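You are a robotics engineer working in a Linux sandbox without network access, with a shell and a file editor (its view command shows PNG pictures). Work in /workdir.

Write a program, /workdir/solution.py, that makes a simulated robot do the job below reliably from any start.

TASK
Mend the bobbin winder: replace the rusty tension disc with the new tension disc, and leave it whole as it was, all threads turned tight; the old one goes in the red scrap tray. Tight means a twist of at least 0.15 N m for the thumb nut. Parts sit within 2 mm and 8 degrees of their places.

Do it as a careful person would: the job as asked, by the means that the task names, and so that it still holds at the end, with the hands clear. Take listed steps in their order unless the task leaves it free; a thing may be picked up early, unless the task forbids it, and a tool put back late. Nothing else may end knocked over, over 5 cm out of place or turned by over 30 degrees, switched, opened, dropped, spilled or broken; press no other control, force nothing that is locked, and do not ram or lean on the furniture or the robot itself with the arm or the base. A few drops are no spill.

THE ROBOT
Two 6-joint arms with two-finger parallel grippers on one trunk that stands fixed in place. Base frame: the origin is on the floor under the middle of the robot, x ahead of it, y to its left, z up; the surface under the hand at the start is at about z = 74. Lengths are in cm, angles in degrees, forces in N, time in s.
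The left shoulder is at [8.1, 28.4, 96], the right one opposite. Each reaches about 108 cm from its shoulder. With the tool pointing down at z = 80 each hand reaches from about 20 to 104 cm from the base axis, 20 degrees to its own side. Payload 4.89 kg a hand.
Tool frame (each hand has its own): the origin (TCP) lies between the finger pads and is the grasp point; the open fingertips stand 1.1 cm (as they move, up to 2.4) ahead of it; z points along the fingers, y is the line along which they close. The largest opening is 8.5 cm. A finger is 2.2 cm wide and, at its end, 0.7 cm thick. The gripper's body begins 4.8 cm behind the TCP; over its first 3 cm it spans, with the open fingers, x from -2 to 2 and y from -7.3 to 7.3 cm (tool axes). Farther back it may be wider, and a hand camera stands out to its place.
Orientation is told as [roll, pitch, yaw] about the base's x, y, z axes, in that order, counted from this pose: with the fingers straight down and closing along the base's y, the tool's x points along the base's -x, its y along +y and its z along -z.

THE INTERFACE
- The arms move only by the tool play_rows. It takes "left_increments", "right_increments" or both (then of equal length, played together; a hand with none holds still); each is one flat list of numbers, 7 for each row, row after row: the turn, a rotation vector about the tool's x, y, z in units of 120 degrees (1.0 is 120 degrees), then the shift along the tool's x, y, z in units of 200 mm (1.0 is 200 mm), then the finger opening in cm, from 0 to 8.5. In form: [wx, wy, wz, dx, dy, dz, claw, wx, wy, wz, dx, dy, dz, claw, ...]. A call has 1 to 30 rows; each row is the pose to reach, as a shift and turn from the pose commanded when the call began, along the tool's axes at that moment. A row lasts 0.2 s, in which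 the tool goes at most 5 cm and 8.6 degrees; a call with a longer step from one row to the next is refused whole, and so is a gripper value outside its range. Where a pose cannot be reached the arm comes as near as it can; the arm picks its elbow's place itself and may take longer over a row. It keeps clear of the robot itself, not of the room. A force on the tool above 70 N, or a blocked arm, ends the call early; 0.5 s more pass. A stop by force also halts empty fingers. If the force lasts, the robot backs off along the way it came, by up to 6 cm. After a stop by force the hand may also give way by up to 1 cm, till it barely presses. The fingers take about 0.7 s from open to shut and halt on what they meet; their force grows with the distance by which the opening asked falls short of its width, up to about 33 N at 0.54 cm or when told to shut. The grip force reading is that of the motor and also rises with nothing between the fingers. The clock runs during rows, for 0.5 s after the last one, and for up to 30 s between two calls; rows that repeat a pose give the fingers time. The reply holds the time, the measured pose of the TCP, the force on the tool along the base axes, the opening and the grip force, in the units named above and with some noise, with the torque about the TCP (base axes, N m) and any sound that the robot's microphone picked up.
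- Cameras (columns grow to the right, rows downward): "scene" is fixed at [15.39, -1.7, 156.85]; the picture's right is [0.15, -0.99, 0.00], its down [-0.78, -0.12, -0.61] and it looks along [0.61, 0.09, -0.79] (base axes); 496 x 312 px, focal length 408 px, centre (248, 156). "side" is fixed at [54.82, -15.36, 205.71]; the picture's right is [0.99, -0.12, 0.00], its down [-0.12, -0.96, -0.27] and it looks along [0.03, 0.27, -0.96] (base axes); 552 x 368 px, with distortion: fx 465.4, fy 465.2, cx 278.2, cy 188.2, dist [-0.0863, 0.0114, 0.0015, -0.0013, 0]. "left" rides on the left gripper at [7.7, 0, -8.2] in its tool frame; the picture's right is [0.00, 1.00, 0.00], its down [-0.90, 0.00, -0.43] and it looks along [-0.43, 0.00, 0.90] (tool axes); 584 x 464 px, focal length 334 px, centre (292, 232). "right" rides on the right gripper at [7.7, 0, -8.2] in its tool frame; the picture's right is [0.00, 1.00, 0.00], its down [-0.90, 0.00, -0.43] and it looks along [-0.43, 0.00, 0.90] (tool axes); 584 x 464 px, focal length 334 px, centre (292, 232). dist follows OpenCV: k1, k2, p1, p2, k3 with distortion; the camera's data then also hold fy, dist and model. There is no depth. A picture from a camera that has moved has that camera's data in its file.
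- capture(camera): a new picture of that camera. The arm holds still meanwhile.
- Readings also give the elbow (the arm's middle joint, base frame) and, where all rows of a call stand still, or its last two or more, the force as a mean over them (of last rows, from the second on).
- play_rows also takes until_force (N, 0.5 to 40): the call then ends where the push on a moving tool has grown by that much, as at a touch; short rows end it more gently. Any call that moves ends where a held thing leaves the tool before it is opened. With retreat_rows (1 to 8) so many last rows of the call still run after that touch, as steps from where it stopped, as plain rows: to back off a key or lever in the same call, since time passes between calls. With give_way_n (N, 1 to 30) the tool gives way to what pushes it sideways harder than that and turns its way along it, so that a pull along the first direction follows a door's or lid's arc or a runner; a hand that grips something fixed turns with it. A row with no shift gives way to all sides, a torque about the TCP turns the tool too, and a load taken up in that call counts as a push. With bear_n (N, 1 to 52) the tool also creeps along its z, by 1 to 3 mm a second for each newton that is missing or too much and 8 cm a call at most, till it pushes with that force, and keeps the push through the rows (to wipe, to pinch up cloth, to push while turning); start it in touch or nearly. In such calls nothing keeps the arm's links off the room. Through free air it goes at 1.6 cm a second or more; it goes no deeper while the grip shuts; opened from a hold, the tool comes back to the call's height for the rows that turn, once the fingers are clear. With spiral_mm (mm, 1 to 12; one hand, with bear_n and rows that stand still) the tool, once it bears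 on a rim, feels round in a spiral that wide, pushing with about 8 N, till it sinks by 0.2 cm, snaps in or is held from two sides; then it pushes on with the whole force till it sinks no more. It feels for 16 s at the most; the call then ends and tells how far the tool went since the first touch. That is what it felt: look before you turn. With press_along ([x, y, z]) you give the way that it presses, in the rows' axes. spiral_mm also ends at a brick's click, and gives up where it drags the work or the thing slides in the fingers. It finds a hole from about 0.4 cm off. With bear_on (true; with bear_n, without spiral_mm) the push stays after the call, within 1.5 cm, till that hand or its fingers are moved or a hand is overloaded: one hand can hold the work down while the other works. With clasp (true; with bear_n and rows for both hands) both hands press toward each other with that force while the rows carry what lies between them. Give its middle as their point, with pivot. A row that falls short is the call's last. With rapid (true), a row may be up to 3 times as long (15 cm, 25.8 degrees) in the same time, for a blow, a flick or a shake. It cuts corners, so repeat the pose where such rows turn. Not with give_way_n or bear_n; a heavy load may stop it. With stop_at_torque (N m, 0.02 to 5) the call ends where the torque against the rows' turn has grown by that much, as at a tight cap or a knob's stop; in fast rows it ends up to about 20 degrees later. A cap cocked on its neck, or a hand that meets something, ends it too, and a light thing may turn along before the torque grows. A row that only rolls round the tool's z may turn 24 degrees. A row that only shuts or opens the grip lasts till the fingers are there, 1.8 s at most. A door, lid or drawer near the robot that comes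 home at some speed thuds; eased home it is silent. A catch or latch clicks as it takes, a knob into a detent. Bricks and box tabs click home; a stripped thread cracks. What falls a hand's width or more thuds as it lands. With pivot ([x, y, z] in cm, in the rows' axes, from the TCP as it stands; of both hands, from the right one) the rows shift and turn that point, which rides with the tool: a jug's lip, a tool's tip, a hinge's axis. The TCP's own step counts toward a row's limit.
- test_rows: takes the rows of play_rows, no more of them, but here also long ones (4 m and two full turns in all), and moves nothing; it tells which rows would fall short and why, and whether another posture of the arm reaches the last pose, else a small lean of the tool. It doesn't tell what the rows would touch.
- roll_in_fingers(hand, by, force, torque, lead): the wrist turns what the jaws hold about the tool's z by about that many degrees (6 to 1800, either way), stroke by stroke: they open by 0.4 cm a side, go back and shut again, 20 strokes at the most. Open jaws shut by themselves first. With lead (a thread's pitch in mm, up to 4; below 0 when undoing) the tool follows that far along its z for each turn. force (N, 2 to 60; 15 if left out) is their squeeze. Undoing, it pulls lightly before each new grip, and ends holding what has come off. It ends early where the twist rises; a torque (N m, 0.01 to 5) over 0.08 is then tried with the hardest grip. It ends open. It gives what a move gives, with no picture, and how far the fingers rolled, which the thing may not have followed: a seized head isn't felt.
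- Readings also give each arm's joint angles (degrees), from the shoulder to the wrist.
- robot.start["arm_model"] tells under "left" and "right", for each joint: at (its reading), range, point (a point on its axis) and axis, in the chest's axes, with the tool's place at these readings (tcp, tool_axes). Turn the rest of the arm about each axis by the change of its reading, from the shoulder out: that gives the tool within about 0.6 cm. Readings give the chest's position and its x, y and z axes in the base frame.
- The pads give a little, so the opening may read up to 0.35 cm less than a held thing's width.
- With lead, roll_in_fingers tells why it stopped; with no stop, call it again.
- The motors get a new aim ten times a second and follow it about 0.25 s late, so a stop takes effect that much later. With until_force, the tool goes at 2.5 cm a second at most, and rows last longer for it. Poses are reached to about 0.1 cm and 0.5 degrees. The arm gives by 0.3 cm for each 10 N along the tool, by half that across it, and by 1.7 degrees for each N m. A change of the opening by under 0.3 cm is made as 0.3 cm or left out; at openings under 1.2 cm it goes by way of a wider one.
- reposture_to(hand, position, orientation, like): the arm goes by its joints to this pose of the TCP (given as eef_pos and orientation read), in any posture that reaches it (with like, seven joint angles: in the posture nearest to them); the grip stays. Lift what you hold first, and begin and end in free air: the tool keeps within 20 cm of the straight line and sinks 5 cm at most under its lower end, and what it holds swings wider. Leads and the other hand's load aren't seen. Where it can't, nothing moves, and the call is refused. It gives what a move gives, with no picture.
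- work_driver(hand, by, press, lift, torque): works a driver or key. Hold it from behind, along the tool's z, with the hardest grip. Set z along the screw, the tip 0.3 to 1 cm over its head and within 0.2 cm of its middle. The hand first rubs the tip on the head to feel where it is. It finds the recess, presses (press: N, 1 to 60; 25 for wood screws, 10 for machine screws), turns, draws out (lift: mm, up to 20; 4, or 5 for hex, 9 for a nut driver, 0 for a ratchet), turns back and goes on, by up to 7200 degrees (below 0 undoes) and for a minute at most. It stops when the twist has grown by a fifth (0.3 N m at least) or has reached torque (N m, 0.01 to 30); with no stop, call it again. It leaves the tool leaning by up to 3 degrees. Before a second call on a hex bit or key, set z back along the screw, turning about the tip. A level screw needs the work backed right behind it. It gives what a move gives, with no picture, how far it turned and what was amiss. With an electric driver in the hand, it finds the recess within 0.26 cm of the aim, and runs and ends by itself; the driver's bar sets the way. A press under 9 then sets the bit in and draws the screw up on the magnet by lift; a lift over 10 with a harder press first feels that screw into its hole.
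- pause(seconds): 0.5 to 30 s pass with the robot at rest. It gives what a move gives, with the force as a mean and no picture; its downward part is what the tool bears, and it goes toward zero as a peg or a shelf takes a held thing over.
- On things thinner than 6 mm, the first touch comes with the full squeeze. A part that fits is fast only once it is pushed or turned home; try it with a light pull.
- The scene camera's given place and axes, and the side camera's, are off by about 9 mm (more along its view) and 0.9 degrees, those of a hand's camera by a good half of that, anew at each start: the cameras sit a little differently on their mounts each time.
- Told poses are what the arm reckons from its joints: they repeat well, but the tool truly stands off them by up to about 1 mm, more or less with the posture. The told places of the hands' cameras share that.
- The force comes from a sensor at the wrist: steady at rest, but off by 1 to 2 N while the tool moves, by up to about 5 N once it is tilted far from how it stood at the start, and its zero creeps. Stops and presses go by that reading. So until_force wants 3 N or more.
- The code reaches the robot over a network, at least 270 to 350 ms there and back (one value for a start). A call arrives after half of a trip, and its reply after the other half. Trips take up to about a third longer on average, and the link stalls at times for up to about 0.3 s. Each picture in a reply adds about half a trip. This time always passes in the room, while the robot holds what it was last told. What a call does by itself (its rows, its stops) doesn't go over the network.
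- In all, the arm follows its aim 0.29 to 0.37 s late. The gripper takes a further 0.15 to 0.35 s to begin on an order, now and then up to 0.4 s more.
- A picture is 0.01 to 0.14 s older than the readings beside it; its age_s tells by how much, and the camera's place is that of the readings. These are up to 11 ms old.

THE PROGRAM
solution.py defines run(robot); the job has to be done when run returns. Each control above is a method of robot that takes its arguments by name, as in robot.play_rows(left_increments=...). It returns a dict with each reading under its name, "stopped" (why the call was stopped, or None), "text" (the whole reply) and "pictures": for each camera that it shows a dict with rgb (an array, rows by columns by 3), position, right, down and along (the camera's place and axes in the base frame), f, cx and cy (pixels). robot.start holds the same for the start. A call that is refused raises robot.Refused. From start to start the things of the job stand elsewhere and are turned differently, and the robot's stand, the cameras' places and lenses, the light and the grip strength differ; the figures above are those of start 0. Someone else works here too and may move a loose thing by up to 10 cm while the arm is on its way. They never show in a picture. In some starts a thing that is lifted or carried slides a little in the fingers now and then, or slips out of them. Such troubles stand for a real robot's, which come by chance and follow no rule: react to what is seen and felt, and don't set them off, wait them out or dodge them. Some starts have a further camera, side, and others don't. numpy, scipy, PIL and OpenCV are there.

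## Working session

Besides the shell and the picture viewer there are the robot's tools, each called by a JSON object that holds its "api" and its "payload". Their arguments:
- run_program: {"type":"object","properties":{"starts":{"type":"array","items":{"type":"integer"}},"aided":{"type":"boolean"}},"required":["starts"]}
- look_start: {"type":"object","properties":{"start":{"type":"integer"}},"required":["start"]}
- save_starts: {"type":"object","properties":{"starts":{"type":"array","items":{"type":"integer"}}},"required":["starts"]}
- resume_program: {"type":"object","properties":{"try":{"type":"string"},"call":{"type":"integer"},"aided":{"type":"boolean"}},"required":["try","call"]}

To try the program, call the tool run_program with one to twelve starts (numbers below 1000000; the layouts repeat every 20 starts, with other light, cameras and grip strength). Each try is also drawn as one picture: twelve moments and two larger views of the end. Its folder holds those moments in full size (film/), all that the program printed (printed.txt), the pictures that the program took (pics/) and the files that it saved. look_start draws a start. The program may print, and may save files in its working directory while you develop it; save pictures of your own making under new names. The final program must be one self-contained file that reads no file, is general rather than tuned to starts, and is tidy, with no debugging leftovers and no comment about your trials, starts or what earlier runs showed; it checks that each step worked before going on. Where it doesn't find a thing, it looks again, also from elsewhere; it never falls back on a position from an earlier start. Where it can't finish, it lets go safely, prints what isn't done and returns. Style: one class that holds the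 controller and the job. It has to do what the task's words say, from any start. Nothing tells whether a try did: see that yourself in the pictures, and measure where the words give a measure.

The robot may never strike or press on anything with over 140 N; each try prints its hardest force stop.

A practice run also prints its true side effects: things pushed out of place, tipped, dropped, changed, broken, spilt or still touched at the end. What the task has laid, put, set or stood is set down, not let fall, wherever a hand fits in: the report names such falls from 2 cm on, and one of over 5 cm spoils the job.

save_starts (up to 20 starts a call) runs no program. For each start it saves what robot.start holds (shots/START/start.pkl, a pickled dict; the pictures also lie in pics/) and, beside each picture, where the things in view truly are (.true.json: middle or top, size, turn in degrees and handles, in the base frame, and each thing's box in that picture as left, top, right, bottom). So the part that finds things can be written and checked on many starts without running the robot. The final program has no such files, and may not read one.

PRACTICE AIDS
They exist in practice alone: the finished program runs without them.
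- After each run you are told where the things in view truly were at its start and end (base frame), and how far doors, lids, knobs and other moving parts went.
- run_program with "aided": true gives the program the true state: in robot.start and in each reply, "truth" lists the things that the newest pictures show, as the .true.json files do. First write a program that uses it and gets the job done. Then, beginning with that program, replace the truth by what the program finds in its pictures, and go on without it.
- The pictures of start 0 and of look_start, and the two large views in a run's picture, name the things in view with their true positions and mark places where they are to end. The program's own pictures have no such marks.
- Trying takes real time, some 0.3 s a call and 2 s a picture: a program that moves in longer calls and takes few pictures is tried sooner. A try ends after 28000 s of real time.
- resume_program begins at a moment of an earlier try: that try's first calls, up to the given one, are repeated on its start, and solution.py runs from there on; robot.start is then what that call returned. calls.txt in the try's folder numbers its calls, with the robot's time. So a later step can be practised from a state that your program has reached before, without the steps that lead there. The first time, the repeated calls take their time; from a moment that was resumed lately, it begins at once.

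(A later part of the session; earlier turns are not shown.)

```bash
cd /workdir; cat src/e_job.py
```

```text
    def aim_at_tray(self):
        """Bring the hand high over the middle of the tray, wherever that stands now."""
        for _ in range(6):
            found = None
            if self.tray is not None:
                if not self.travel(at_height(self.tray, self.table + 16)):
                    return
                found = find_tray(self.look(), self.table + TRAY_RIM, self.tray, 25)
                if found is not None and np.linalg.norm(found - self.tray) < 1.0:
                    self.tray = found
                    return
            self.tray = self.tray_in(self.look_round()) if found is None else found
        raise RuntimeError("the scrap tray was not found")

    def tray_in(self, views):
        found = (find_tray(view, self.table + TRAY_RIM, self.post, 55) for view in views)
        return next((middle for middle in found if middle is not None), None)

    # ---- taking parts

    def grip(self, part, tip, hover):
        """Close the fingers on a part, coming down from the height `hover`; tell whether they hold it."""
        self.travel(at_height(tip, hover))
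        self.release(part)
        self.settle(at_height(tip, hover), 0.08, 0.3)
        self.lower(tip + 0.15 * UP, 0.4)
        self.settle(tip, 0.05, 0.025, 8)
        self.fingers(part.width - 0.6)
        self.note("grip " + part.name, tip)
        return self.holds(part)

    def grip_on_post(self, part, deeper=0.0):
        return self.grip(part, self.spot(0, 0, part.foot + part.take - deeper), self.table + NUT_TOP + 1)

    def grip_on_peg(self, part):
        peg = self.pegs[part.peg]
        return self.grip(part, peg + part.bite * UP, peg[2] + 2.5)

    def release(self, part):
        self.fingers(part.width + 1.0)

    def lift(self, part, z):
        """Draw the held part straight up, minding a jam; tell whether it is still held."""
        for _ in range(3):
            if self.move(at_height(self.tip(), z), 0.35, until_force=15):
                return self.holds(part)
            if not self.holds(part):
                return False
        raise RuntimeError(f"the {part.name} is jammed")

    def roll(self, height, degrees, **options):
        """Centre the open fingers on the nut and turn it."""
        tip = self.spot(0, 0, NUT.foot + NUT.take + height)
        self.settle(tip, 0.06, 0.1)
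        self.reply = self.robot.roll_in_fingers(hand=self.hand, by=degrees, lead=np.sign(degrees) * PITCH * 10, **options)
        self.yaw = self.angles()[2]
        self.opening = NUT.width + (-0.6 if self.holds(NUT) else 1.0)
        self.note("roll", tip)

    def unscrew(self):
        """Turn the nut until it comes off, and lift it over the post's tip."""
        if not self.grip_on_post(NUT):
            return False
        self.release(NUT)
        for turn in range(12):
            self.roll(min(turn * PITCH, THREAD), -360, force=15 if turn else 30)
            if self.said("come off"):
                break
        else:
            raise RuntimeError("the thumb nut does not come off")
        if not self.lift(NUT, self.table + POST_TIP + 1.0 + NUT.take):
            return False
        self.yaw = self.facing
        return self.go(self.tip())

    def came_alone(self, part):
        """Tell whether the rest of the stack has stayed down while this part is lifted."""
        self.snap("lifted " + part.name)
        view = self.look()
        rusty = part is RUSTY or tint(view, self.spot(0, 0, RUSTY.foot + 0.1), 40, (1.15, 1.2)) != "steel"
        return rusty and tint(view, self.spot(0, 0, part.foot)) == BENEATH[part]

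    def loosen(self, part, lean):
        """Lean the held part so that one clinging below it bears on the post, rub it there, and lower both."""
        low = self.spot(0, 0, part.foot + 0.7)
        self.lower(low)
        self.lean = lean
        self.move(low)
        push = 0.3 * unit(at_height(self.axes()[:, 2], 0))
        self.move(low + push, 0.1)
        self.move(low + push + 1.4 * UP, 0.2)
        self.lean = 0.0
        self.move(low + 1.4 * UP)
        self.lower(low - 0.5 * UP)

    def take_off(self, part):
        """Lift the topmost part over the post's tip, with none clinging to it."""
        deeper = 0.0
        for attempt in range(16):
            if not (self.grip_on_post(part, deeper) and self.lift(part, self.table + POST_TIP - 0.8)):
                self.note("failed hold " + part.name, self.tip())
                deeper = min(deeper + 0.04, 0.12)
            elif self.came_alone(part):
                return self.lift(part, self.table + POST_TIP + 1.0 + part.take)
            else:
                self.note("failed cling " + part.name, self.tip())
                self.loosen(part, 10 if attempt % 2 else -10)
            self.release(part)
        raise RuntimeError(f"the {part.name} could not be taken off by itself")

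    def pick(self, part):
        """Take a part from where it is; give the fingertips' height over its foot, or None."""
        if self.places[part] == POST:
            return part.take if (self.unscrew() if part is NUT else self.take_off(part)) else None
        if self.places[part] == PEG:
            held = self.grip_on_peg(part) and self.lift(part, self.table + SHOULDER + PIN + 0.8 + part.bite)
            return part.bite if held else None
        return self.pick_up(part)

    # ---- setting parts down

    def carry(self, part, bite, goal):
        """Take a part between the post and its peg, low over the winder's top and the table."""
        along = self.local(self.pegs[part.peg])[0]
        high, middle, low = POST_TIP + 1.0, WINDER_TOP + 1.5, SHOULDER + PIN + 0.8
        way = [self.spot(0, 0, high), self.spot(0, -3.3, high), self.spot(0, -3.6, middle), self.spot(0, LANE, middle),
               self.spot(0, LANE, low), self.spot(along, LANE, low), at_height(self.pegs[part.peg], self.table + low)]
        if self.places[part] == LOOSE:
            return self.travel(way[-1] + bite * UP) and self.holds(part)
        way = way[1:] if goal == PEG else way[-2::-1]
        return all(self.go(point + bite * UP, step=2.0) and self.holds(part) for point in way)

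    def thread(self, part, entry, depth, enough):
        """Pass the held part over a pin's tip, which it meets with the fingertips at `entry`.

        The hand sinks by `depth` at most, and feels round for the pin if it is stopped short of `enough`.
        """
        for aside in (0.0, 0.5, -0.5):
            aim = entry + aside * heading(self.yaw)
            self.go(aim + 0.8 * UP)
            self.settle(aim + 0.8 * UP, 0.03, 0.1, 8)
            self.snap("over " + part.name)
            if self.holds(part) and self.lower(aim - min(depth, 1.3) * UP, 0.12, 5) and depth > 1.3:
                self.lower(at_height(self.tip(), entry[2] - depth), 0.3, 10)
            if self.holds(part) and entry[2] - self.tip()[2] < enough:
                self.note("blocked " + part.name, entry)
                self.play([(np.zeros(3), np.zeros(3))] * 3, bear_n=5, spiral_mm=4)
                self.note("spiral " + part.name, entry)
            if not self.holds(part):
                return False
            if entry[2] - self.tip()[2] > enough or self.said("held from two sides"):
                self.note("threaded " + part.name, entry - depth * UP)
                return True
        return False

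    def put_on_peg(self, part, bite):
        peg = self.pegs[part.peg]
        if not self.thread(part, peg + (PIN + bite) * UP, PIN + 0.4, 0.3):
            return False
        self.release(part)
        self.go(peg + 3 * UP)
        self.snap("on peg " + part.name)
        return tint(self.look(), peg + 0.35 * UP, 170) == part.tint

    def put_on_post(self, part, bite):
        depth = POST_TIP + bite - (part.foot + part.give)
        reach, enough = (depth + 0.5, 0.22) if part is NUT else (depth, depth - 0.8)
        if not self.thread(part, self.spot(0, 0, POST_TIP + bite), reach, enough):
            return False
        self.release(part)
        self.go(self.spot(0, 0, NUT_TOP + 2))
        self.snap("on post " + part.name)
        return tint(self.look(), self.spot(0, 0, part.foot + (1.9 if part is NUT else 0.35))) == part.tint

    def put_in_tray(self, part):
        for _ in range(4):
            self.aim_at_tray()
            floor = at_height(self.tray, self.table + TRAY_FLOOR)
            if not (self.holds(part) and self.go(floor + 7 * UP)):
                return False
            self.lower(floor + 1.0 * UP, 0.5)
            self.lower(floor - 0.3 * UP, 0.12, 3)
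            self.note("tray", floor)
            if self.holds(part) and -0.2 < self.tip()[2] - floor[2] < 0.8:
                self.release(part)
                self.go(floor + 8 * UP)
                return self.lies_in_tray(part)
            self.go(floor + 8 * UP)
        return False

    def lies_in_tray(self, part):
        self.aim_at_tray()
        self.snap("in tray")
        view = self.look()
        middles = grid_about(at_height(self.tray, self.table + TRAY_FLOOR + 0.2), 2.8, 0.4).reshape(-1, 3)
        return any(tint(view, middle, 170) == part.tint for middle in middles)

    def put(self, part, bite, goal):
        """Bring the held part to its goal and let go; tell whether it is seen there."""
        if goal == TRAY:
            return self.put_in_tray(part)
        if not self.carry(part, bite, goal):
            return False
        return self.put_on_peg(part, bite) if goal == PEG else self.put_on_post(part, bite)

    def set_down(self):
        """Lay whatever is held on the free table in front of the winder."""
        self.travel(self.spot(-4, LANE, 3))
        self.lower(self.spot(-4, LANE, -0.3), 0.15, 3)
        self.fingers(min(self.gap() + 1.0, OPEN))
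        self.go(self.spot(-4, LANE, 4))
```

```bash
cd /workdir; cat src/f_loose.py src/g_main.py dev/tail_full.py dev/tail_loose.py dev/tail_final.py dev/final.sh dev/build.sh dev/ev.sh
```

```text
    # ---- parts that have slipped from the fingers

    def tops(self, points, boxes=()):
        """The height of the table, the strip, the winder or one of `boxes` under each point."""
        local = self.local(points)
        strip = *self.local(self.pegs.mean(axis=0))[:2], 18.5, 2.2, STRIP_TOP
        return self.table + np.max([box[4] * np.all(np.abs(local[..., :2] - box[:2]) < box[2:4], axis=-1)
                                    for box in (strip, WINDER, *boxes)], axis=0)

    def crowding(self, tip, yaw):
        """How far the hand would reach into the things around it, with its fingertips at `tip`."""
        boxes = [*FITTINGS, LEAFLET]
        for k, peg in enumerate(self.local(self.pegs)):
            taken = any(part.peg == k and place == PEG for part, place in self.places.items())
            boxes.append((*peg[:2], *[1.5 if taken else 0.8] * 2, SHOULDER + 1.4))
        if self.tray is not None:
            boxes.append((*self.local(self.tray)[:2], 5.5, 5.5, TRAY_RIM))
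        hand = [(x, side * y, -height) for left, right, near, far, height in HAND for side in (-1, 1)
                for x in np.linspace(left, right, 8) for y in np.linspace(near, far, 6)]
        points = tip + np.array(hand) @ tool_axes([0, 0, yaw]).T
        return np.clip(self.tops(points, boxes) - points[:, 2], 0, 1).sum()

    def search(self, hint):
        """Places to look at: the hint, then wherever something small has turned up since the start."""
        if hint is not None:
            yield hint
        grid = grid_about(self.spot(3, -3, 0), 48, 0.15)
        grid[..., 2] = self.tops(grid) + 0.5
        hidden = [(self.spot(0, 0, height), 1.6) for height in np.arange(7.5, NUT_TOP + 1)]
        hidden += [(self.pegs[part.peg] + 0.5 * UP, 1.8) for part, place in self.places.items()
                   if place == PEG or part is NEW]
        for _ in range(2):
            self.travel(self.spot(0, LANE, 20))
            self.fingers(0)
            spots = np.sort([new_spots(before, after, grid, hidden)
                             for before, after in zip(self.references, self.look_round())], axis=0)
            yield from peaks(spots[-2] + 0.3 * spots[-1], grid, 4, 0.06)

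    def close_views(self, place):
        """Views of a place from three sides, between the open fingers."""
        along, across, _ = self.local(place)
        stand = self.spot(along, min(across, 4), 6 if along > 16 and across < 0 else NUT_TOP + 2.5)
        self.travel(stand, self.facing - 80)
        self.fingers(OPEN)
        views = []
        for turn in (-80, 0, 80):
            self.yaw = self.facing + turn
            self.go(stand)
            views.append(self.look())
        return views

    def find_loose(self, part, hint):
        """The middle of a loose part's widest band, and the way that its upper side points."""
        for place in self.search(hint):
            views = self.close_views(place)
            floors = set(self.tops(grid_about(place, 1.0, 1.0)).ravel())
            score, middle, axis = max((fit_pose(views, part.body, place, floor) for floor in floors),
                                      key=lambda fit: fit[0])
            inside = middle + 0.7 * np.vstack(tipped(part.body, axis))[None]
            self.found(part, place, views, score, middle, axis, [tint_at(view, inside) for view in views])
            if score > 1.25 and any(tint_at(view, inside) == part.tint for view in views):
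                return middle, axis if part.sided or axis[2] > 0 else -axis
        raise RuntimeError(f"the {part.name} has slipped away and was not found")

    def grip_loose(self, part, middle, yaw, pitch=0.0):
        """Grip a loose part across its widest band, as deeply as the surface under it allows."""
        across, _, ahead = tool_axes([0, pitch, yaw]).T
        height = middle[2] - self.tops(middle)
        aside = 0.6 if pitch and height < 0.9 else 0.0
        room = (height - (1.1 - aside) * abs(across[2])) / -ahead[2]
        tip = middle - aside * across + min(room, 0.7) * ahead
        self.travel(at_height(tip, self.table + NUT_TOP + 3), yaw, pitch)
        self.release(part)
        self.lower(tip + 1.5 * UP, 0.5)
        self.settle(at_height(tip, self.tip()[2]), 0.05, 0.3)
        self.lower(tip - (0.1 if room < 0.7 else 0.0) * UP, 0.12, 3)
        self.fingers(part.width - 0.6)
        self.note("loose grip " + part.name, tip)
        return self.holds(part)

    def lay_down(self, part, place, yaw, pitch):
        """Set the held part on the table with the hand in this stance."""
        self.yaw, self.pitch = yaw, pitch
        if self.go(place + 4 * UP):
            self.lower(place - 0.3 * UP, 0.15, 3)
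        self.note("laid " + part.name, place)
        self.release(part)
        self.go(self.tip() + 4 * UP, 1.0)

    def pick_up(self, part):
        """Find a loose part, stand it upright and take it; give the fingertips' height over its foot."""
        bench, bench_yaw = self.spot(*BENCH, 0), self.facing + BENCH_TURN
        hint = None
        for attempt in range(12):
            middle, axis = self.find_loose(part, hint)
            tilt, hint = tilt_of(axis), middle
            foot = middle[2] - depth_below(part.body, axis)
            flat = not 30 < tilt < 150
            at_bench = np.linalg.norm(self.local(middle)[:2] - BENCH) < 5
            turn_yaw = bench_yaw if flat else wrapped(bearing(-axis), bench_yaw - 180)
            if tilt > 30 and at_bench and abs(turn_yaw - bench_yaw) < 30:
                if self.grip_loose(part, middle, turn_yaw, TURN_FROM) and self.go(self.tip() + 3 * UP, 0.5):
                    self.lay_down(part, bench, bench_yaw, TURN_TO)
                    hint = bench
                continue
            yaws = self.facing + np.arange(-80, 171, 10) if flat else wrapped(turn_yaw + np.array([0, 180]), self.facing - 90)
            yaw = min((yaw for yaw in yaws if yaw < self.facing + 171),
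                      key=lambda yaw: self.crowding(at_height(middle, foot), yaw) + abs(yaw - self.facing) / 500)
            if not self.grip_loose(part, middle, yaw):
                continue
            bite = self.tip()[2] - foot
            if not self.lift(part, self.tip()[2] + 2):
                continue
            if tilt < 9 and abs(foot - self.tops(middle) - 0.1) < 0.25:
                return bite
            yaw = yaw if flat else wrapped(yaw + bench_yaw - turn_yaw, self.facing - 90)
            if self.travel(bench + 5 * UP, yaw):
                self.lay_down(part, bench, yaw, 0.0)
                hint = bench
        raise RuntimeError(f"the {part.name} could not be picked up again")

    # ---- the job

    def locate(self, part, goal):
        """Where a part is after something went wrong with it."""
        self.note("failed: locate " + part.name, self.tip())
        if self.holds(part):
            self.set_down()
            return LOOSE
        if goal == TRAY and self.lies_in_tray(part):
            return TRAY
        for place, grip in ((POST, self.grip_on_post), (PEG, self.grip_on_peg)):
            if place in (self.places[part], goal):
                found = grip(part)
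                self.release(part)
                if found:
                    return place
        return LOOSE

    def bring(self, part, goal):
        """Move a part to its goal, however often it slips; a loose one goes by way of its peg."""
        for _ in range(8):
            stage = PEG if self.places[part] == LOOSE and goal == POST else goal
            bite = self.pick(part)
            arrived = bite is not None and self.put(part, bite, stage)
            self.places[part] = stage if arrived else self.locate(part, stage)
            if self.places[part] == goal:
                return
        raise RuntimeError(f"the {part.name} could not be put {goal}")

    def tighten(self):
        """Run the nut down its thread; tell whether it is tight, and as low as it was at first."""
        self.travel(self.spot(0, 0, NUT_TOP + 2))
        self.release(NUT)
        self.lower(self.spot(0, 0, NUT.foot + NUT.give))
        for turn in range(12):
            self.roll(max(THREAD - turn * PITCH, 0), 360, force=15, torque=TIGHT)
            tight = self.said("torque asked")
            if tight:
                break
        self.travel(self.spot(0, 0, NUT_TOP + 3))
        self.fingers(0)
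        top = self.feel_height(self.spot(0, 0, NUT_TOP + 1.5), 2.0)
        self.note(f"nut top {top - self.table - NUT_TOP:.2f}", self.tip())
        return tight and abs(top - self.table - NUT_TOP) < 0.18

    def mend(self):
        middle, along = self.rough_strip()
        self.choose_hand(middle)
        self.survey(*self.overview(middle, along))
        self.references = list(self.look_round())
        self.tray = self.tray_in(self.references)
        for part in (NUT, SPRING, BRASS, FELT, UPPER):
            self.bring(part, PEG)
        self.bring(RUSTY, TRAY)
        for part in (NEW, UPPER, FELT, BRASS, SPRING, NUT):
            self.bring(part, POST)
        for _ in range(2):
            if self.tighten():
                return
            self.bring(NUT, PEG)
            self.bring(NUT, POST)
        if not self.tighten():
            raise RuntimeError("the thumb nut does not run down tight")

    def withdraw(self):
        """Set down whatever is held, and leave the open hand high over the table."""
        if self.post is not None:
            if self.gap() > 1.0 and self.reading("grip_force") > 8:
                self.set_down()
            self.travel(self.spot(0, LANE, 25))
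        self.fingers(OPEN)

    def report(self, trouble):
        print(f"Not done: {trouble}.")
        for part, place in self.places.items():
            print(f"The {part.name} was last {place}.")


import json
class Dev(WinderRepair):
    log = []
    def note(self, tag, tip):
        e = self.axes().T @ (self.tip() - tip)
        print(f"{self.reply['t']:.0f} {tag}: e {e[0]:+.2f} {e[1]:+.2f} up {-e[2]:+.2f} F {self.reading('wrist_force').round(0)} gap {self.gap()} yaw {self.reading('orientation')[2]:.0f} {(self.reply['stopped'] or '')[:110 if 'as much as' not in (self.reply['stopped'] or '') else 17]}")
        for k in self.reply:
            if 'sound' in k and self.reply[k]: print('  SOUND', self.reply['t'], self.reply[k])
    def snap(self, tag):
        r = self.robot.capture(camera=self.hand)
        self.things = [t for t in r.get('truth') or [] if 'centre' in t]
        self.log.append(dict(tag=tag, pos=r['pictures'][self.hand]['position'].tolist() if hasattr(r['pictures'][self.hand]['position'], 'tolist') else r['pictures'][self.hand]['position'],
                             tip=self.tip().tolist(), axes=self.axes().tolist(), gap=self.gap(), truth=self.things, t=r.get('t')))
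        json.dump(dict(mount=self.mount.tolist(), nut=self.spot(0, 0, NUT_TOP).tolist(), pegs=self.pegs.tolist(), yaw=float(self.facing), log=self.log), open('log.json', 'w'))
        near = [t for t in self.things if np.linalg.norm((t['centre'] - self.tip())[:2]) < 3]
        print('    see', tag, [(t['name'][:5], t['centre'][2], t['tilt']) for t in near])
    def found(self, part, place, views, score, middle, axis, tints):
        import pickle
        T = [t for t in self.robot.capture(camera=self.hand).get('truth') or [] if 'centre' in t and np.linalg.norm(t['centre'] - middle) < 2.5]
        self.nfound = getattr(self, 'nfound', 0) + 1
        pickle.dump(dict(part=part.name, place=place, views=views, score=score, middle=middle, axis=axis, truth=T, post=self.post, pegs=self.pegs), open(f'found{self.nfound:02}.pkl', 'wb'))
        print(f"{self.reply['t']:.0f} found#{self.nfound} {part.name}: {self.local(middle).round(1)} tilt {tilt_of(axis):.0f} az {wrapped(bearing(axis) - self.facing):.0f} s {score:.2f} {''.join(t[0] for t in tints)}", [(t['name'][:5], t['tilt']) for t in T])
    def play(self, steps, **o):
        ok = super().play(steps, **o)
        if not ok and 'by as much as was asked' not in self.reply['stopped']: print('  STOP', self.reply['t'], self.tip().round(1), self.gap(), self.reply['stopped'][:200])
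        for k in self.reply:
            if 'sound' in k and self.reply[k]: print('  SOUND', self.reply['t'], self.reply[k])
        return ok


def run(robot):
    import builtins, sys
    out = open('full.txt', 'w'); real = builtins.print
    def quiet(*a): real(*a, file=out, flush=True)
    globals()['print'] = quiet
    job = Dev(robot)
    try:
        job.mend(); job.withdraw(); job.snap('end'); real('done', job.reply['t'])
    except RuntimeError as e:
        real('FAILED', job.reply['t'], e); job.snap('failed'); job.picture('scene')


import json
class Dev(WinderRepair):
    log = []
    def note(self, tag, tip):
        e = self.axes().T @ (self.tip() - tip)
        print(f"{self.reply['t']:.0f} {tag}: e {e[0]:+.2f} {e[1]:+.2f} up {-e[2]:+.2f} F {self.reading('wrist_force').round(0)} gap {self.gap()} yaw {self.reading('orientation')[2]:.0f} {(self.reply['stopped'] or '')[:110 if 'as much as' not in (self.reply['stopped'] or '') else 17]}")
        for k in self.reply:
            if 'sound' in k and self.reply[k]: print('  SOUND', self.reply['t'], self.reply[k])
    def snap(self, tag):
        r = self.robot.capture(camera=self.hand)
        self.things = [t for t in r.get('truth') or [] if 'centre' in t]
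        self.log.append(dict(tag=tag, pos=r['pictures'][self.hand]['position'].tolist() if hasattr(r['pictures'][self.hand]['position'], 'tolist') else r['pictures'][self.hand]['position'],
                             tip=self.tip().tolist(), axes=self.axes().tolist(), gap=self.gap(), truth=self.things, t=r.get('t')))
        json.dump(dict(mount=self.mount.tolist(), nut=self.spot(0, 0, NUT_TOP).tolist(), pegs=self.pegs.tolist(), yaw=float(self.facing), log=self.log), open('log.json', 'w'))
        near = [t for t in self.things if np.linalg.norm((t['centre'] - self.tip())[:2]) < 3]
        print('    see', tag, [(t['name'][:5], t['centre'][2], t['tilt']) for t in near])
    def found(self, part, place, views, score, middle, axis, tints):
        import pickle
        T = [t for t in self.robot.capture(camera=self.hand).get('truth') or [] if 'centre' in t and np.linalg.norm(t['centre'] - middle) < 2.5]
        self.nfound = getattr(self, 'nfound', 0) + 1
        pickle.dump(dict(part=part.name, place=place, views=views, score=score, middle=middle, axis=axis, truth=T, post=self.post, pegs=self.pegs), open(f'found{self.nfound:02}.pkl', 'wb'))
        print(f"{self.reply['t']:.0f} found#{self.nfound} {part.name}: {self.local(middle).round(1)} tilt {tilt_of(axis):.0f} az {wrapped(bearing(axis) - self.facing):.0f} s {score:.2f} {''.join(t[0] for t in tints)}", [(t['name'][:5], t['tilt']) for t in T])
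    def play(self, steps, **o):
        ok = super().play(steps, **o)
        if not ok and 'by as much as was asked' not in self.reply['stopped']: print('  STOP', self.reply['t'], self.tip().round(1), self.gap(), self.reply['stopped'][:200])
        for k in self.reply:
            if 'sound' in k and self.reply[k]: print('  SOUND', self.reply['t'], self.reply[k])
        return ok



    def carry(self, part, bite, goal):
        self.done = getattr(self, 'done', set())
        if not hasattr(self, 'rng'): self.rng = np.random.default_rng(int(abs(self.mount[0]) * 1e6))
        if part in self.done or self.places[part] == LOOSE or part.name.split()[0] not in DROP: return super().carry(part, bite, goal)
        return self.lose(part)
    def put_in_tray(self, part):
        if part in self.done or 'rusty' not in DROP: return super().put_in_tray(part)
        return self.lose(part)
    def lose(self, part):
        self.done.add(part); r = self.rng
        zones = [(10, 0), (12, -7), (16, -16), (-2, -8), (-10, -8), (-3, -2), (-5, -19), (-12, -13), (7, -13), (0, -5), (5, -8)]
        a, c = zones[r.integers(len(zones))] + r.uniform(-1, 1, 2)
        pitch = r.choice([0, 30, 55]) if part.sided and part.width < 2.55 else 0
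        h = 13 if abs(c) < 7 and -15 < a < 6 else r.uniform(3.5, 6) + (4 if pitch else 0)
        if pitch and (a < 8 or c > -3): h = 14
        self.travel(self.spot(a, c, h), self.facing + (135 if pitch else 0), pitch)
        self.fingers(4.5); self.travel(self.spot(0, LANE, 16))
        print('DROP', part.name, round(a), round(c), round(h), pitch)
        return False

DROP = 'thumb spring brass felt upper rusty new'

def run(robot):
    import builtins, sys
    out = open('full.txt', 'w'); real = builtins.print
    def quiet(*a): real(*a, file=out, flush=True)
    globals()['print'] = quiet
    job = Dev(robot)
    try:
        job.mend(); job.withdraw(); job.snap('end'); real('done', job.reply['t'])
    except RuntimeError as e:
        real('FAILED', job.reply['t'], e); job.snap('failed'); job.picture('scene')


def run(robot):
    job = WinderRepair(robot)
    for stage in (job.mend, job.withdraw):
        try:
            stage()
        except (RuntimeError, robot.Refused) as trouble:
            job.report(trouble)
cd /workdir; cat src/*.py dev/tail_final.py | grep -v 'self\.found(\|self\.note(\|self\.snap(' > solution.py; python3 -m py_compile solution.py
cd /workdir; cat src/*.py $1 > solution.py; python3 -m py_compile solution.py
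for d in runs/$1_*; do echo "== $d"; grep -E "fail|block|STOP|SOUND" $d/full.txt | grep -v "see blocked" | grep -v "it sank" | sed 's/; the commanded.*//' | cut -c1-${2:-130}; done
```

```bash
cd /workdir; cat src/c_vis.py; sh dev/build.sh dev/tail_full.py; ls runs | tail -5
```

```text
# ------------------------------------------------------------------ vision

def chroma(rgb):
    total = rgb.sum(axis=-1) + 6.0
    return (rgb[..., 0] - rgb[..., 1]) / total, (rgb[..., 1] - rgb[..., 2]) / total, total


def colours(rgb):
    """Masks of the colours that tell the things of this job apart."""
    red, yellow, total = chroma(rgb)
    lit = total > 60
    return {"wood": lit & (red > 0.045) & (red < 0.2) & (yellow > 0.06) & (yellow < 0.17),
            "red": lit & (red > 0.2) & (yellow < 0.07),
            "brass": lit & (red > 0.0) & (yellow > 0.17),
            "green": (total > 180) & (red < 0.01) & (yellow - red > 0.015)}


def tint_at(view, points):
    seen = np.median(chroma(top_view(view, points))[:2], axis=(1, 2))
    return min(TINTS, key=lambda name: np.linalg.norm(seen - TINTS[name]))


def tint(view, centre, spread=70, radii=(0.65, 0.75, 0.85)):
    """What the face of a ring is made of, judged from its side toward the camera."""
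    toward = view["origin"] - centre
    yaws = bearing(toward) + np.linspace(-spread, spread, 15)
    face = np.array([[centre + radius * heading(yaw) for yaw in yaws] for radius in radii])
    return tint_at(view, face)


def blobs(mask, grid, close):
    """Outlines of a mask's patches in grid coordinates, gaps up to `close` bridged."""
    size = int(close / (grid[0, 1, 0] - grid[0, 0, 0])) | 1
    mask = cv2.morphologyEx(mask.astype(np.uint8), cv2.MORPH_OPEN, np.ones((2, 2)), anchor=(0, 0))
    mask = cv2.morphologyEx(mask, cv2.MORPH_CLOSE, cv2.getStructuringElement(cv2.MORPH_ELLIPSE, (size, size)))
    contours = cv2.findContours(mask, cv2.RETR_EXTERNAL, cv2.CHAIN_APPROX_NONE)[0]
    return [grid[c[:, 0, 1], c[:, 0, 0], :2].astype(np.float32) for c in contours]


def find_strip(view, z, centre, reach, cell):
    """(length, middle, direction) of the longest wooden strip on the green table."""
    grid = grid_about(at_height(centre, z), reach, cell)
    best = None
    for outline in blobs(colours(top_view(view, grid))["wood"], grid, 2.5):
        middle, (length, width), angle = cv2.minAreaRect(outline)
        if length < width:
            length, width, angle = width, length, angle + 90
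        if not (12 < length < 48 and 2.0 < width < 9):
            continue
        middle, along, across = at_height(middle, z), heading(angle), heading(angle + 90)
        beside = np.array([[middle + along * length * s + across * side * (width / 2 + 1.5)
                            for s in np.linspace(-0.45, 0.45, 10)] for side in (-1, 1)])
        if colours(top_view(view, beside))["green"].mean() > 0.35 and (best is None or length > best[0]):
            best = length, middle, along
    return best


def find_tray(view, z, centre, reach):
    """The middle of the red tray whose rim is at height z, if it shows whole."""
    grid = grid_about(at_height(centre, z), reach, 0.15)
    for outline in sorted(blobs(colours(top_view(view, grid))["red"], grid, 1.0), key=len, reverse=True):
        middle, sides, _ = cv2.minAreaRect(outline)
        whole = in_frame(view, project(view, np.c_[outline, np.full(len(outline), z)]), 4).all()
        if whole and 8.0 < min(sides) and max(sides) < 11.5:
            return at_height(middle, z)
    return None


def dark_spots(view, grid, radius):
    """How much darker than its surroundings a disc of this radius is, at each grid point."""
    cell = grid[0, 1, 0] - grid[0, 0, 0]
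    shade = np.log(top_view(view, grid).mean(axis=2) + 12)
    steps = np.arange(-int(1.7 * radius / cell), int(1.7 * radius / cell) + 1) * cell
    x, y = np.meshgrid(steps, steps)
    r, sector = np.hypot(x, y) / radius, (np.arctan2(y, x) + np.pi) // (np.pi / 4) % 8

    def mean_over(mask):
        return cv2.filter2D(shade, -1, (mask / mask.sum()).astype(np.float32))

    around = np.sort([mean_over((r > 1.15) & (r < 1.7) & (sector == k)) for k in range(8)], axis=0)
    inside = cv2.erode(in_frame(view, project(view, grid)).astype(np.uint8), np.ones(r.shape))
    return (around[1:5].mean(axis=0) - mean_over(r < 0.9)) * inside


def find_nut(views, z, centre, reach):
    """The top of the thumb nut: a dark disc at height z in two views, with brass beneath."""
    grid = grid_about(at_height(centre, z - 0.3), reach, 0.2)
    spots = np.sort([cv2.dilate(dark_spots(view, grid, 1.3), np.ones((7, 7))) for view in views], axis=0)
    score = cv2.GaussianBlur(spots[-2].astype(np.float32), (0, 0), 2)
    for _ in range(6):
        row, column = np.unravel_index(score.argmax(), score.shape)
        if score[row, column] < 0.3:
            break
        below = grid_about(grid[row, column] - 2.6 * UP, 2.0, 0.1)
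        if max(colours(top_view(view, below))["brass"].sum() for view in views) > 10:
            return at_height(grid[row, column], z)
        cv2.circle(score, (int(column), int(row)), 12, 0, -1)
    return None


def silhouette(view, centre, rings, count=48):
    """Points on the outline of a turned body, and their outward normals in the picture."""
    points = centre + np.vstack([circle(*ring) for ring in rings])
    normals = circle(1.0, count=count)[:, :2]
    outermost = (project(view, points) @ normals.T).argmax(axis=0)
    broad = np.array([radius for radius, _ in rings])[outermost // 72] > 0.3
    return points[outermost][broad], normals[broad]


def sight(view, centre, rings, reach):
    """The pixel of a dark turned body's centre, within `reach` pixels of where it is expected."""
    points, normals = silhouette(view, centre, rings)
    pixels = project(view, points)
    if not in_frame(view, pixels, 6).all():
        return None
    grey = view["rgb"].astype(np.float32).mean(axis=2)
    shade = cv2.GaussianBlur(np.log(grey + 12), (0, 0), 1.0)
    shifts = grid_about(np.zeros(3), reach, 1.0)[..., :2].reshape(-1, 1, 2)
    rise = sample(shade, pixels + shifts + 1.5 * normals) - sample(shade, pixels + shifts - 1.5 * normals)
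    shift = shifts[np.clip(rise, -0.5, 0.5).mean(axis=1).argmax(), 0]
    steps = np.arange(-3.0, 3.01, 0.25)
    for _ in range(3):
        profile = sample(grey, (pixels + shift)[:, None] + normals[:, None] * steps[:, None])
        slope = np.maximum(profile[:, 4:] - profile[:, :-4], 0)
        peak = slope.max(axis=1)
        weight = np.maximum(slope - 0.5 * peak[:, None], 0)
        offset = weight @ steps[2:-2] / (weight.sum(axis=1) + 1e-6)
        clear = peak > max(0.4 * np.percentile(peak, 75), 6)
        if clear.mean() < 0.6:
            return None
        design = np.c_[normals, np.ones(len(normals))][clear]
        fit = least_squares(lambda x: design @ x - offset[clear], np.zeros(3), loss="soft_l1", f_scale=0.3)
        shift = shift + fit.x[:2]
    if (np.abs(fit.fun) < 0.9).sum() < 0.6 * len(normals):
        return None
    return project(view, centre) + shift


def find_pegs(view, middle, along):
    """The row of pegs on a strip, starting with the one that bears the new disc."""
    shoulder = middle + (SHOULDER - STRIP_TOP) * UP
    grid = grid_about(shoulder - 0.4 * UP, 24, 0.1)
    spots = dark_spots(view, grid, 0.7).astype(np.float32)
    places = (np.arange(PEG_COUNT) - (PEG_COUNT - 1) / 2) * PEG_PITCH
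    yaw = bearing(along)
    shifts = grid_about(np.zeros(3), 2.0, 0.1).reshape(-1, 1, 3)
    best = 0.0, None, None
    for turn in np.arange(-3, 3.1, 0.5):
        rows = shoulder + shifts + places[:, None] * heading(yaw + turn)
        darkness = sample(spots, (rows[..., :2] - grid[0, 0, :2]) / 0.1)
        k = darkness.sum(axis=1).argmax()
        if darkness[k].sum() > best[0]:
            best = darkness[k].sum(), rows[k], darkness[k]
    _, pegs, darkness = best
    if pegs is None or darkness[1:-1].min() < 0.15:
        return None
    around = np.vstack([circle(radius, -0.4) for radius in np.linspace(0.6, 1.5, 10)])
    covered = 1 - colours(top_view(view, pegs[:, None] + around))["wood"].mean(axis=1)
    if covered.argmax() not in (0, PEG_COUNT - 1) or covered.max() < np.sort(covered)[-2] + 0.15:
        return None
    return pegs if covered.argmax() == 0 else pegs[::-1]


def calibrate(pictures, nut, pegs):
    """Fit the hand camera's mount, the nut and the row of pegs to pictures from several sides."""
    along = pegs[-1] - pegs[0]
    state = np.r_[np.zeros(6), nut, pegs[0], bearing(along)]

    def marks(x):
        return np.vstack([x[6:9], x[9:12] + np.arange(PEG_COUNT)[:, None] * PEG_PITCH * heading(x[12])])

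    def misfit(x):
        pixels = [project(view_of(picture, x[:6]), marks(x)) for picture in pictures]
        return np.array([pixels[i][k] - pixel for i, k, pixel in seen])

    for reach in (30, 8, 3):
        seen = []
        for i, picture in enumerate(pictures):
            view = view_of(picture, state[:6])
            for k, mark in enumerate(marks(state)):
                pixel = None if k == 1 else sight(view, mark, PEG_RINGS if k else NUT_RINGS, reach)
                if pixel is not None:
                    seen.append((i, k, pixel))
        if len(seen) < 15:
            return None
        for scale in (reach / 3, reach / 10):
            state = least_squares(lambda x: np.r_[misfit(x).ravel(), 0.1 * x[:3], 5 * x[3:6], 5 * (x[8] - nut[2])],
                                  state, loss="cauchy", f_scale=scale, x_scale="jac").x
    good = np.linalg.norm(misfit(state), axis=1) < 1.0
    if good.sum() < 15 or sum(ok and k == 0 for ok, (_, k, _) in zip(good, seen)) < 3:
        return None
    return state[:6], marks(state)[0], marks(state)[1:]


def tipped(body, axis):
    """The pieces of a turned body as clouds of points, with its axis pointing this way."""
    turn = Rotation.from_euler("yz", [tilt_of(axis), bearing(axis)], degrees=True)
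    return [turn.apply(np.vstack([circle(*ring, 36) for ring in piece])) for piece in body]


def depth_below(body, axis):
    return -np.vstack(tipped(body, axis))[:, 2].min()


def edge_field(image):
    """At each pixel a vector: the strength of the edge there, along twice its direction."""
    image = cv2.GaussianBlur(image, (0, 0), 1.5)
    across, down = (np.atleast_3d(cv2.Sobel(image, -1, *order)) for order in ((1, 0), (0, 1)))
    field = np.dstack([(across ** 2 - down ** 2).sum(axis=2), (2 * across * down).sum(axis=2)])
    return field / np.sqrt(np.linalg.norm(field, axis=2, keepdims=True) + 1e-9)


def shades(rgb):
    """Brightness and colour, on scales where a step of either shows about as well."""
    red, yellow, total = chroma(rgb.astype(np.float32))
    return np.dstack([np.log(total + 30), 5 * red, 5 * yellow])


def outline_match(view, body, place, axes, shifts):
    """How well a body's outline lies on the picture's edges, for each axis and each shift from `place`."""
    pixel = project(view, place)
    scale = 25 * np.linalg.norm(place - view["origin"]) / view["f"]
    half, size = 45, 45 + int(40 * np.abs(shifts).max())
    patch = sample(view["rgb"].astype(np.float32), pixel + grid_about(np.zeros(3), size, 1.0)[..., :2] / scale)
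    field = edge_field(shades(patch))
    strength = np.linalg.norm(field, axis=2, keepdims=True) + 1e-6
    field *= np.log1p(strength / 0.05) / strength
    spots = (project(view, place + shifts) - pixel) * scale + size - half
    heights = [z for piece in body for _, z in piece]

    def filled(piece):
        mask = np.zeros((8 * half + 4, 8 * half + 4), np.float32)
        corners = 4 * ((project(view, place + piece) - pixel) * scale + half) + 1.5
        cv2.fillConvexPoly(mask, cv2.convexHull(np.round(corners).astype(np.int32)), 1.0)
        return cv2.resize(mask, None, fx=0.25, fy=0.25, interpolation=cv2.INTER_AREA)

    scores = []
    for axis in axes:
        bore = [((BORE, z),) for z in (min(heights), max(heights))]
        solid, mouths = ([filled(piece) for piece in tipped(pieces, axis)] for pieces in (body, bore))
        model = edge_field(np.max(solid, axis=0) - np.min(mouths, axis=0))
        match = cv2.matchTemplate(field, model / np.linalg.norm(model, axis=2).sum(), cv2.TM_CCORR)
        scores.append(sample(match, spots))
    return np.array(scores)


def fit_pose(views, body, place, floor):
    """(score, middle, axis) of a turned body that lies near `place`, on or a little over the height `floor`."""
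    axes = [np.sin(tilt) * heading(yaw) + np.cos(tilt) * UP for tilt in np.radians(np.arange(0, 181, 15))
            for yaw in np.linspace(0, 360, int(23 * np.sin(tilt)) + 1, endpoint=False)]
    place = at_height(place, floor + 0.8)
    for reach, cell, spread in ((1.6, 0.08, None), (0.6, 0.04, None), (0.2, 0.02, 0.08), (0.1, 0.01, 0.04)):
        if spread:
            side = unit(np.cross(axis, heading(bearing(axis) + 90)))
            axes = [unit(axis + spread * (i * side + j * np.cross(axis, side))) for i in range(-2, 3) for j in range(-2, 3)]
        shifts = grid_about(np.zeros(3), reach, cell).reshape(-1, 3) + np.linspace(-0.6, 0.6, 25)[:, None, None] * reach * UP
        scores = np.mean([outline_match(view, body, place, axes, shifts) for view in views], axis=0)
        aloft = place[2] + shifts[:, :1, 2] - floor - np.array([depth_below(body, axis) for axis in axes])[:, None, None]
        level = np.abs(np.array(axes)[:, 2, None, None]) > 0.999
        scores *= 1 + 0.02 * level - 0.2 * np.clip(aloft - 0.2, 0, 1) + np.minimum(aloft + 0.05, 0)
        best = np.unravel_index(scores.argmax(), scores.shape)
        axis, place = axes[best[0]], place + shifts[best[1:]]
    return scores[best], place, axis


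def new_spots(before, after, grid, hidden):
    """How much a patch of a part's size has changed at each grid point, between two views from one stand.

    The (centre, radius) balls in `hidden` are left out.
    """
    old, new = (cv2.GaussianBlur(shades(top_view(view, grid)), (0, 0), 1.0) for view in (before, after))
    pixels = project(after, grid)
    shown = in_frame(before, project(before, grid), 8) & in_frame(after, pixels, 8)
    new -= np.median((new - old)[shown], axis=0)
    near = np.ones((3, 3))
    change = np.linalg.norm(new - np.clip(new, cv2.erode(old, near), cv2.dilate(old, near)), axis=2)
    for centre, radius in hidden:
        reach = radius * after["f"] / np.linalg.norm(centre - after["origin"])
        shown &= np.linalg.norm(pixels - project(after, centre), axis=2) > reach
    change = np.minimum(change, 0.3) * shown
    return np.maximum(cv2.GaussianBlur(change, (0, 0), 4) - 1.5 * cv2.GaussianBlur(change, (0, 0), 14), 0)


def peaks(score, grid, count, floor):
    """The grid points of a score's highest separate peaks."""
    tops = np.argwhere((score >= cv2.dilate(score, np.ones((25, 25)))) & (score > floor))
    return [grid[tuple(top)] for top in sorted(tops, key=lambda top: -score[tuple(top)])[:count]]
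024_start103
025_start103
026_start103
027_start103
028_start103
```

{"api": "run_program", "payload": {"starts": [5,16,105,109], "aided": true}}

```text
start 5: the program ran to its end; ended at 1305 s after 492 calls; force stops 0; side effects: none; picture: runs/029_start5/film.png
truly, at the start (base frame, cm): tension disc middle [52.1, 9.0, 75.9], turned -135.0 degrees; tension disc middle [76.9, 14.7, 82.0], turned -135.0 degrees; brass washer middle [76.9, 14.7, 82.8], turned -135.0 degrees; tension spring middle [76.9, 14.7, 83.7], turned -135.0 degrees; thumb nut middle [76.9, 14.7, 85.1], turned -135.0 degrees; rusty tension disc middle [76.9, 14.7, 81.7], turned -135.0 degrees; red scrap tray top [56.8, -0.4, 74.4], turned -29.0 degrees; scrap tray middle [56.8, -0.4, 75.2], turned -119.0 degrees
truly, at the end (base frame, cm): 
done 1304.2

start 16: the program ran to its end; ended at 1123 s after 468 calls; force stops 0; side effects: none; picture: runs/029_start16/film.png
truly, at the start (base frame, cm): tension disc middle [48.6, 5.4, 75.9], turned -135.0 degrees; tension disc middle [73.4, 11.2, 82.0], turned -135.0 degrees; felt washer middle [73.4, 11.2, 82.4], turned -135.0 degrees; brass washer middle [73.4, 11.2, 82.8], turned -135.0 degrees; tension spring middle [73.4, 11.2, 83.7], turned -135.0 degrees; thumb nut middle [73.4, 11.2, 85.1], turned -135.0 degrees; rusty tension disc middle [73.4, 11.2, 81.7], turned -135.0 degrees; red scrap tray top [54.8, -2.5, 74.4], turned -69.0 degrees; winder leaflet middle [86.8, -11.8, 87.3], turned -145.0 degrees; scrap tray middle [54.8, -2.5, 75.2], turned -159.0 degrees
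truly, at the end (base frame, cm): 
done 1122.2

start 105: the program ran to its end; ended at 1148 s after 454 calls; force stops 0; side effects: none; picture: runs/029_start105/film.png
truly, at the start (base frame, cm): tension disc middle [52.1, 9.0, 75.9], turned -135.0 degrees; tension disc middle [76.9, 14.7, 82.0], turned -135.0 degrees; brass washer middle [76.9, 14.7, 82.8], turned -135.0 degrees; tension spring middle [76.9, 14.7, 83.7], turned -135.0 degrees; thumb nut middle [76.9, 14.7, 85.1], turned -135.0 degrees; rusty tension disc middle [76.9, 14.7, 81.7], turned -135.0 degrees; red scrap tray top [56.8, -0.4, 74.4], turned -29.0 degrees; scrap tray middle [56.8, -0.4, 75.2], turned -119.0 degrees
truly, at the end (base frame, cm): tension disc middle [77.0, 14.7, 81.7], turned -135.0 degrees; tension disc middle [77.0, 14.7, 82.0], turned -135.0 degrees; brass washer middle [77.0, 14.7, 82.8], turned -135.0 degrees; tension spring middle [77.0, 14.8, 83.7], turned -135.0 degrees; thumb nut middle [76.9, 14.7, 85.1], turned 137.0 degrees; rusty tension disc middle [56.6, -0.6, 74.6], turned -135.0 degrees; red scrap tray top [56.8, -0.4, 74.4], turned -29.0 degrees; winder leaflet middle [95.2, 7.2, 87.3], turned -130.0 degrees; scrap tray middle [56.8, -0.4, 75.2], turned -119.0 degrees
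done 1147.7

start 109: the program ran to its end; ended at 1202 s after 464 calls; force stops 0; side effects: none; picture: runs/029_start109/film.png
truly, at the start (base frame, cm): tension disc middle [45.0, 9.0, 75.9], turned -135.0 degrees; tension disc middle [69.9, 14.7, 82.0], turned -135.0 degrees; brass washer middle [69.9, 14.7, 82.8], turned -135.0 degrees; tension spring middle [69.9, 14.7, 83.7], turned -135.0 degrees; thumb nut middle [69.9, 14.7, 85.1], turned -135.0 degrees; rusty tension disc middle [69.9, 14.7, 81.7], turned -135.0 degrees; red scrap tray top [52.2, -4.4, 74.4], turned -65.0 degrees; scrap tray middle [52.2, -4.4, 75.2], turned -155.0 degrees
truly, at the end (base frame, cm): tension disc middle [69.8, 14.7, 81.7], turned -135.0 degrees; tension disc middle [69.8, 14.7, 82.0], turned -129.0 degrees; brass washer middle [69.8, 14.7, 82.8], turned -144.0 degrees; tension spring middle [69.8, 14.7, 83.7], turned -135.0 degrees; thumb nut middle [69.9, 14.7, 85.1], turned 122.0 degrees; rusty tension disc middle [52.0, -4.6, 74.6], turned -135.0 degrees; red scrap tray top [52.2, -4.4, 74.4], turned -65.0 degrees; winder leaflet middle [88.7, -0.9, 87.3], turned -119.0 degrees; scrap tray middle [52.2, -4.4, 75.2], turned -155.0 degrees
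done 1201.6
```

```bash
cd /workdir; for d in runs/029_*; do echo "== $d"; grep -E "fail|block|STOP|SOUND|found|loose|laid|nut top" $d/full.txt | grep -v "see blocked" | grep -v "it sank" | sed 's/; the commanded.*//' | cut -c1-150; done
```

```text
== runs/029_start105
743 blocked felt washer: e -0.01 -0.00 up +0.19 F [ 0. -0.  0.] gap 2.0 yaw -45 stopped in row 4 
1142 nut top 0.01: e +0.00 +0.00 up -0.00 F [-0.  1.  0.] gap 0.0 yaw -45 
== runs/029_start109
1196 nut top -0.01: e +0.00 +0.00 up -0.00 F [-0. -0. -0.] gap 0.0 yaw -45 
== runs/029_start16
1116 nut top -0.02: e +0.00 +0.00 up -0.00 F [-1. -0.  0.] gap 0.0 yaw -45 
== runs/029_start5
  STOP 523.1 [71.3 20.6 80.9] 1.32 stopped in row 4 (left hand): the held thing left the tool
523 failed: locate felt washer: e +0.00 +0.00 up -0.00 F [-1. -1. -0.] gap 1.32 yaw -45 stopped in row 4 (left hand): the held thing left the tool
610 found#1 felt washer: [-0.1 -7.1  0.4] tilt 2 az 45 s 3.96 fff [('felt ', 0)]
636 loose grip felt washer: e -0.07 -0.02 up +0.05 F [-2. -0.  5.] gap 1.96 yaw -45 
825 blocked upper disc: e -0.02 -0.06 up +0.05 F [-1. -1.  2.] gap 2.52 yaw -45 stopped in row 4 
982 blocked spring: e +0.05 -0.02 up +0.13 F [-1.  0.  1.] gap 1.84 yaw -45 stopped in row 4 
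1298 nut top -0.02: e +0.00 +0.00 up -0.00 F [-2.  1.  0.] gap 0.0 yaw -45 
```

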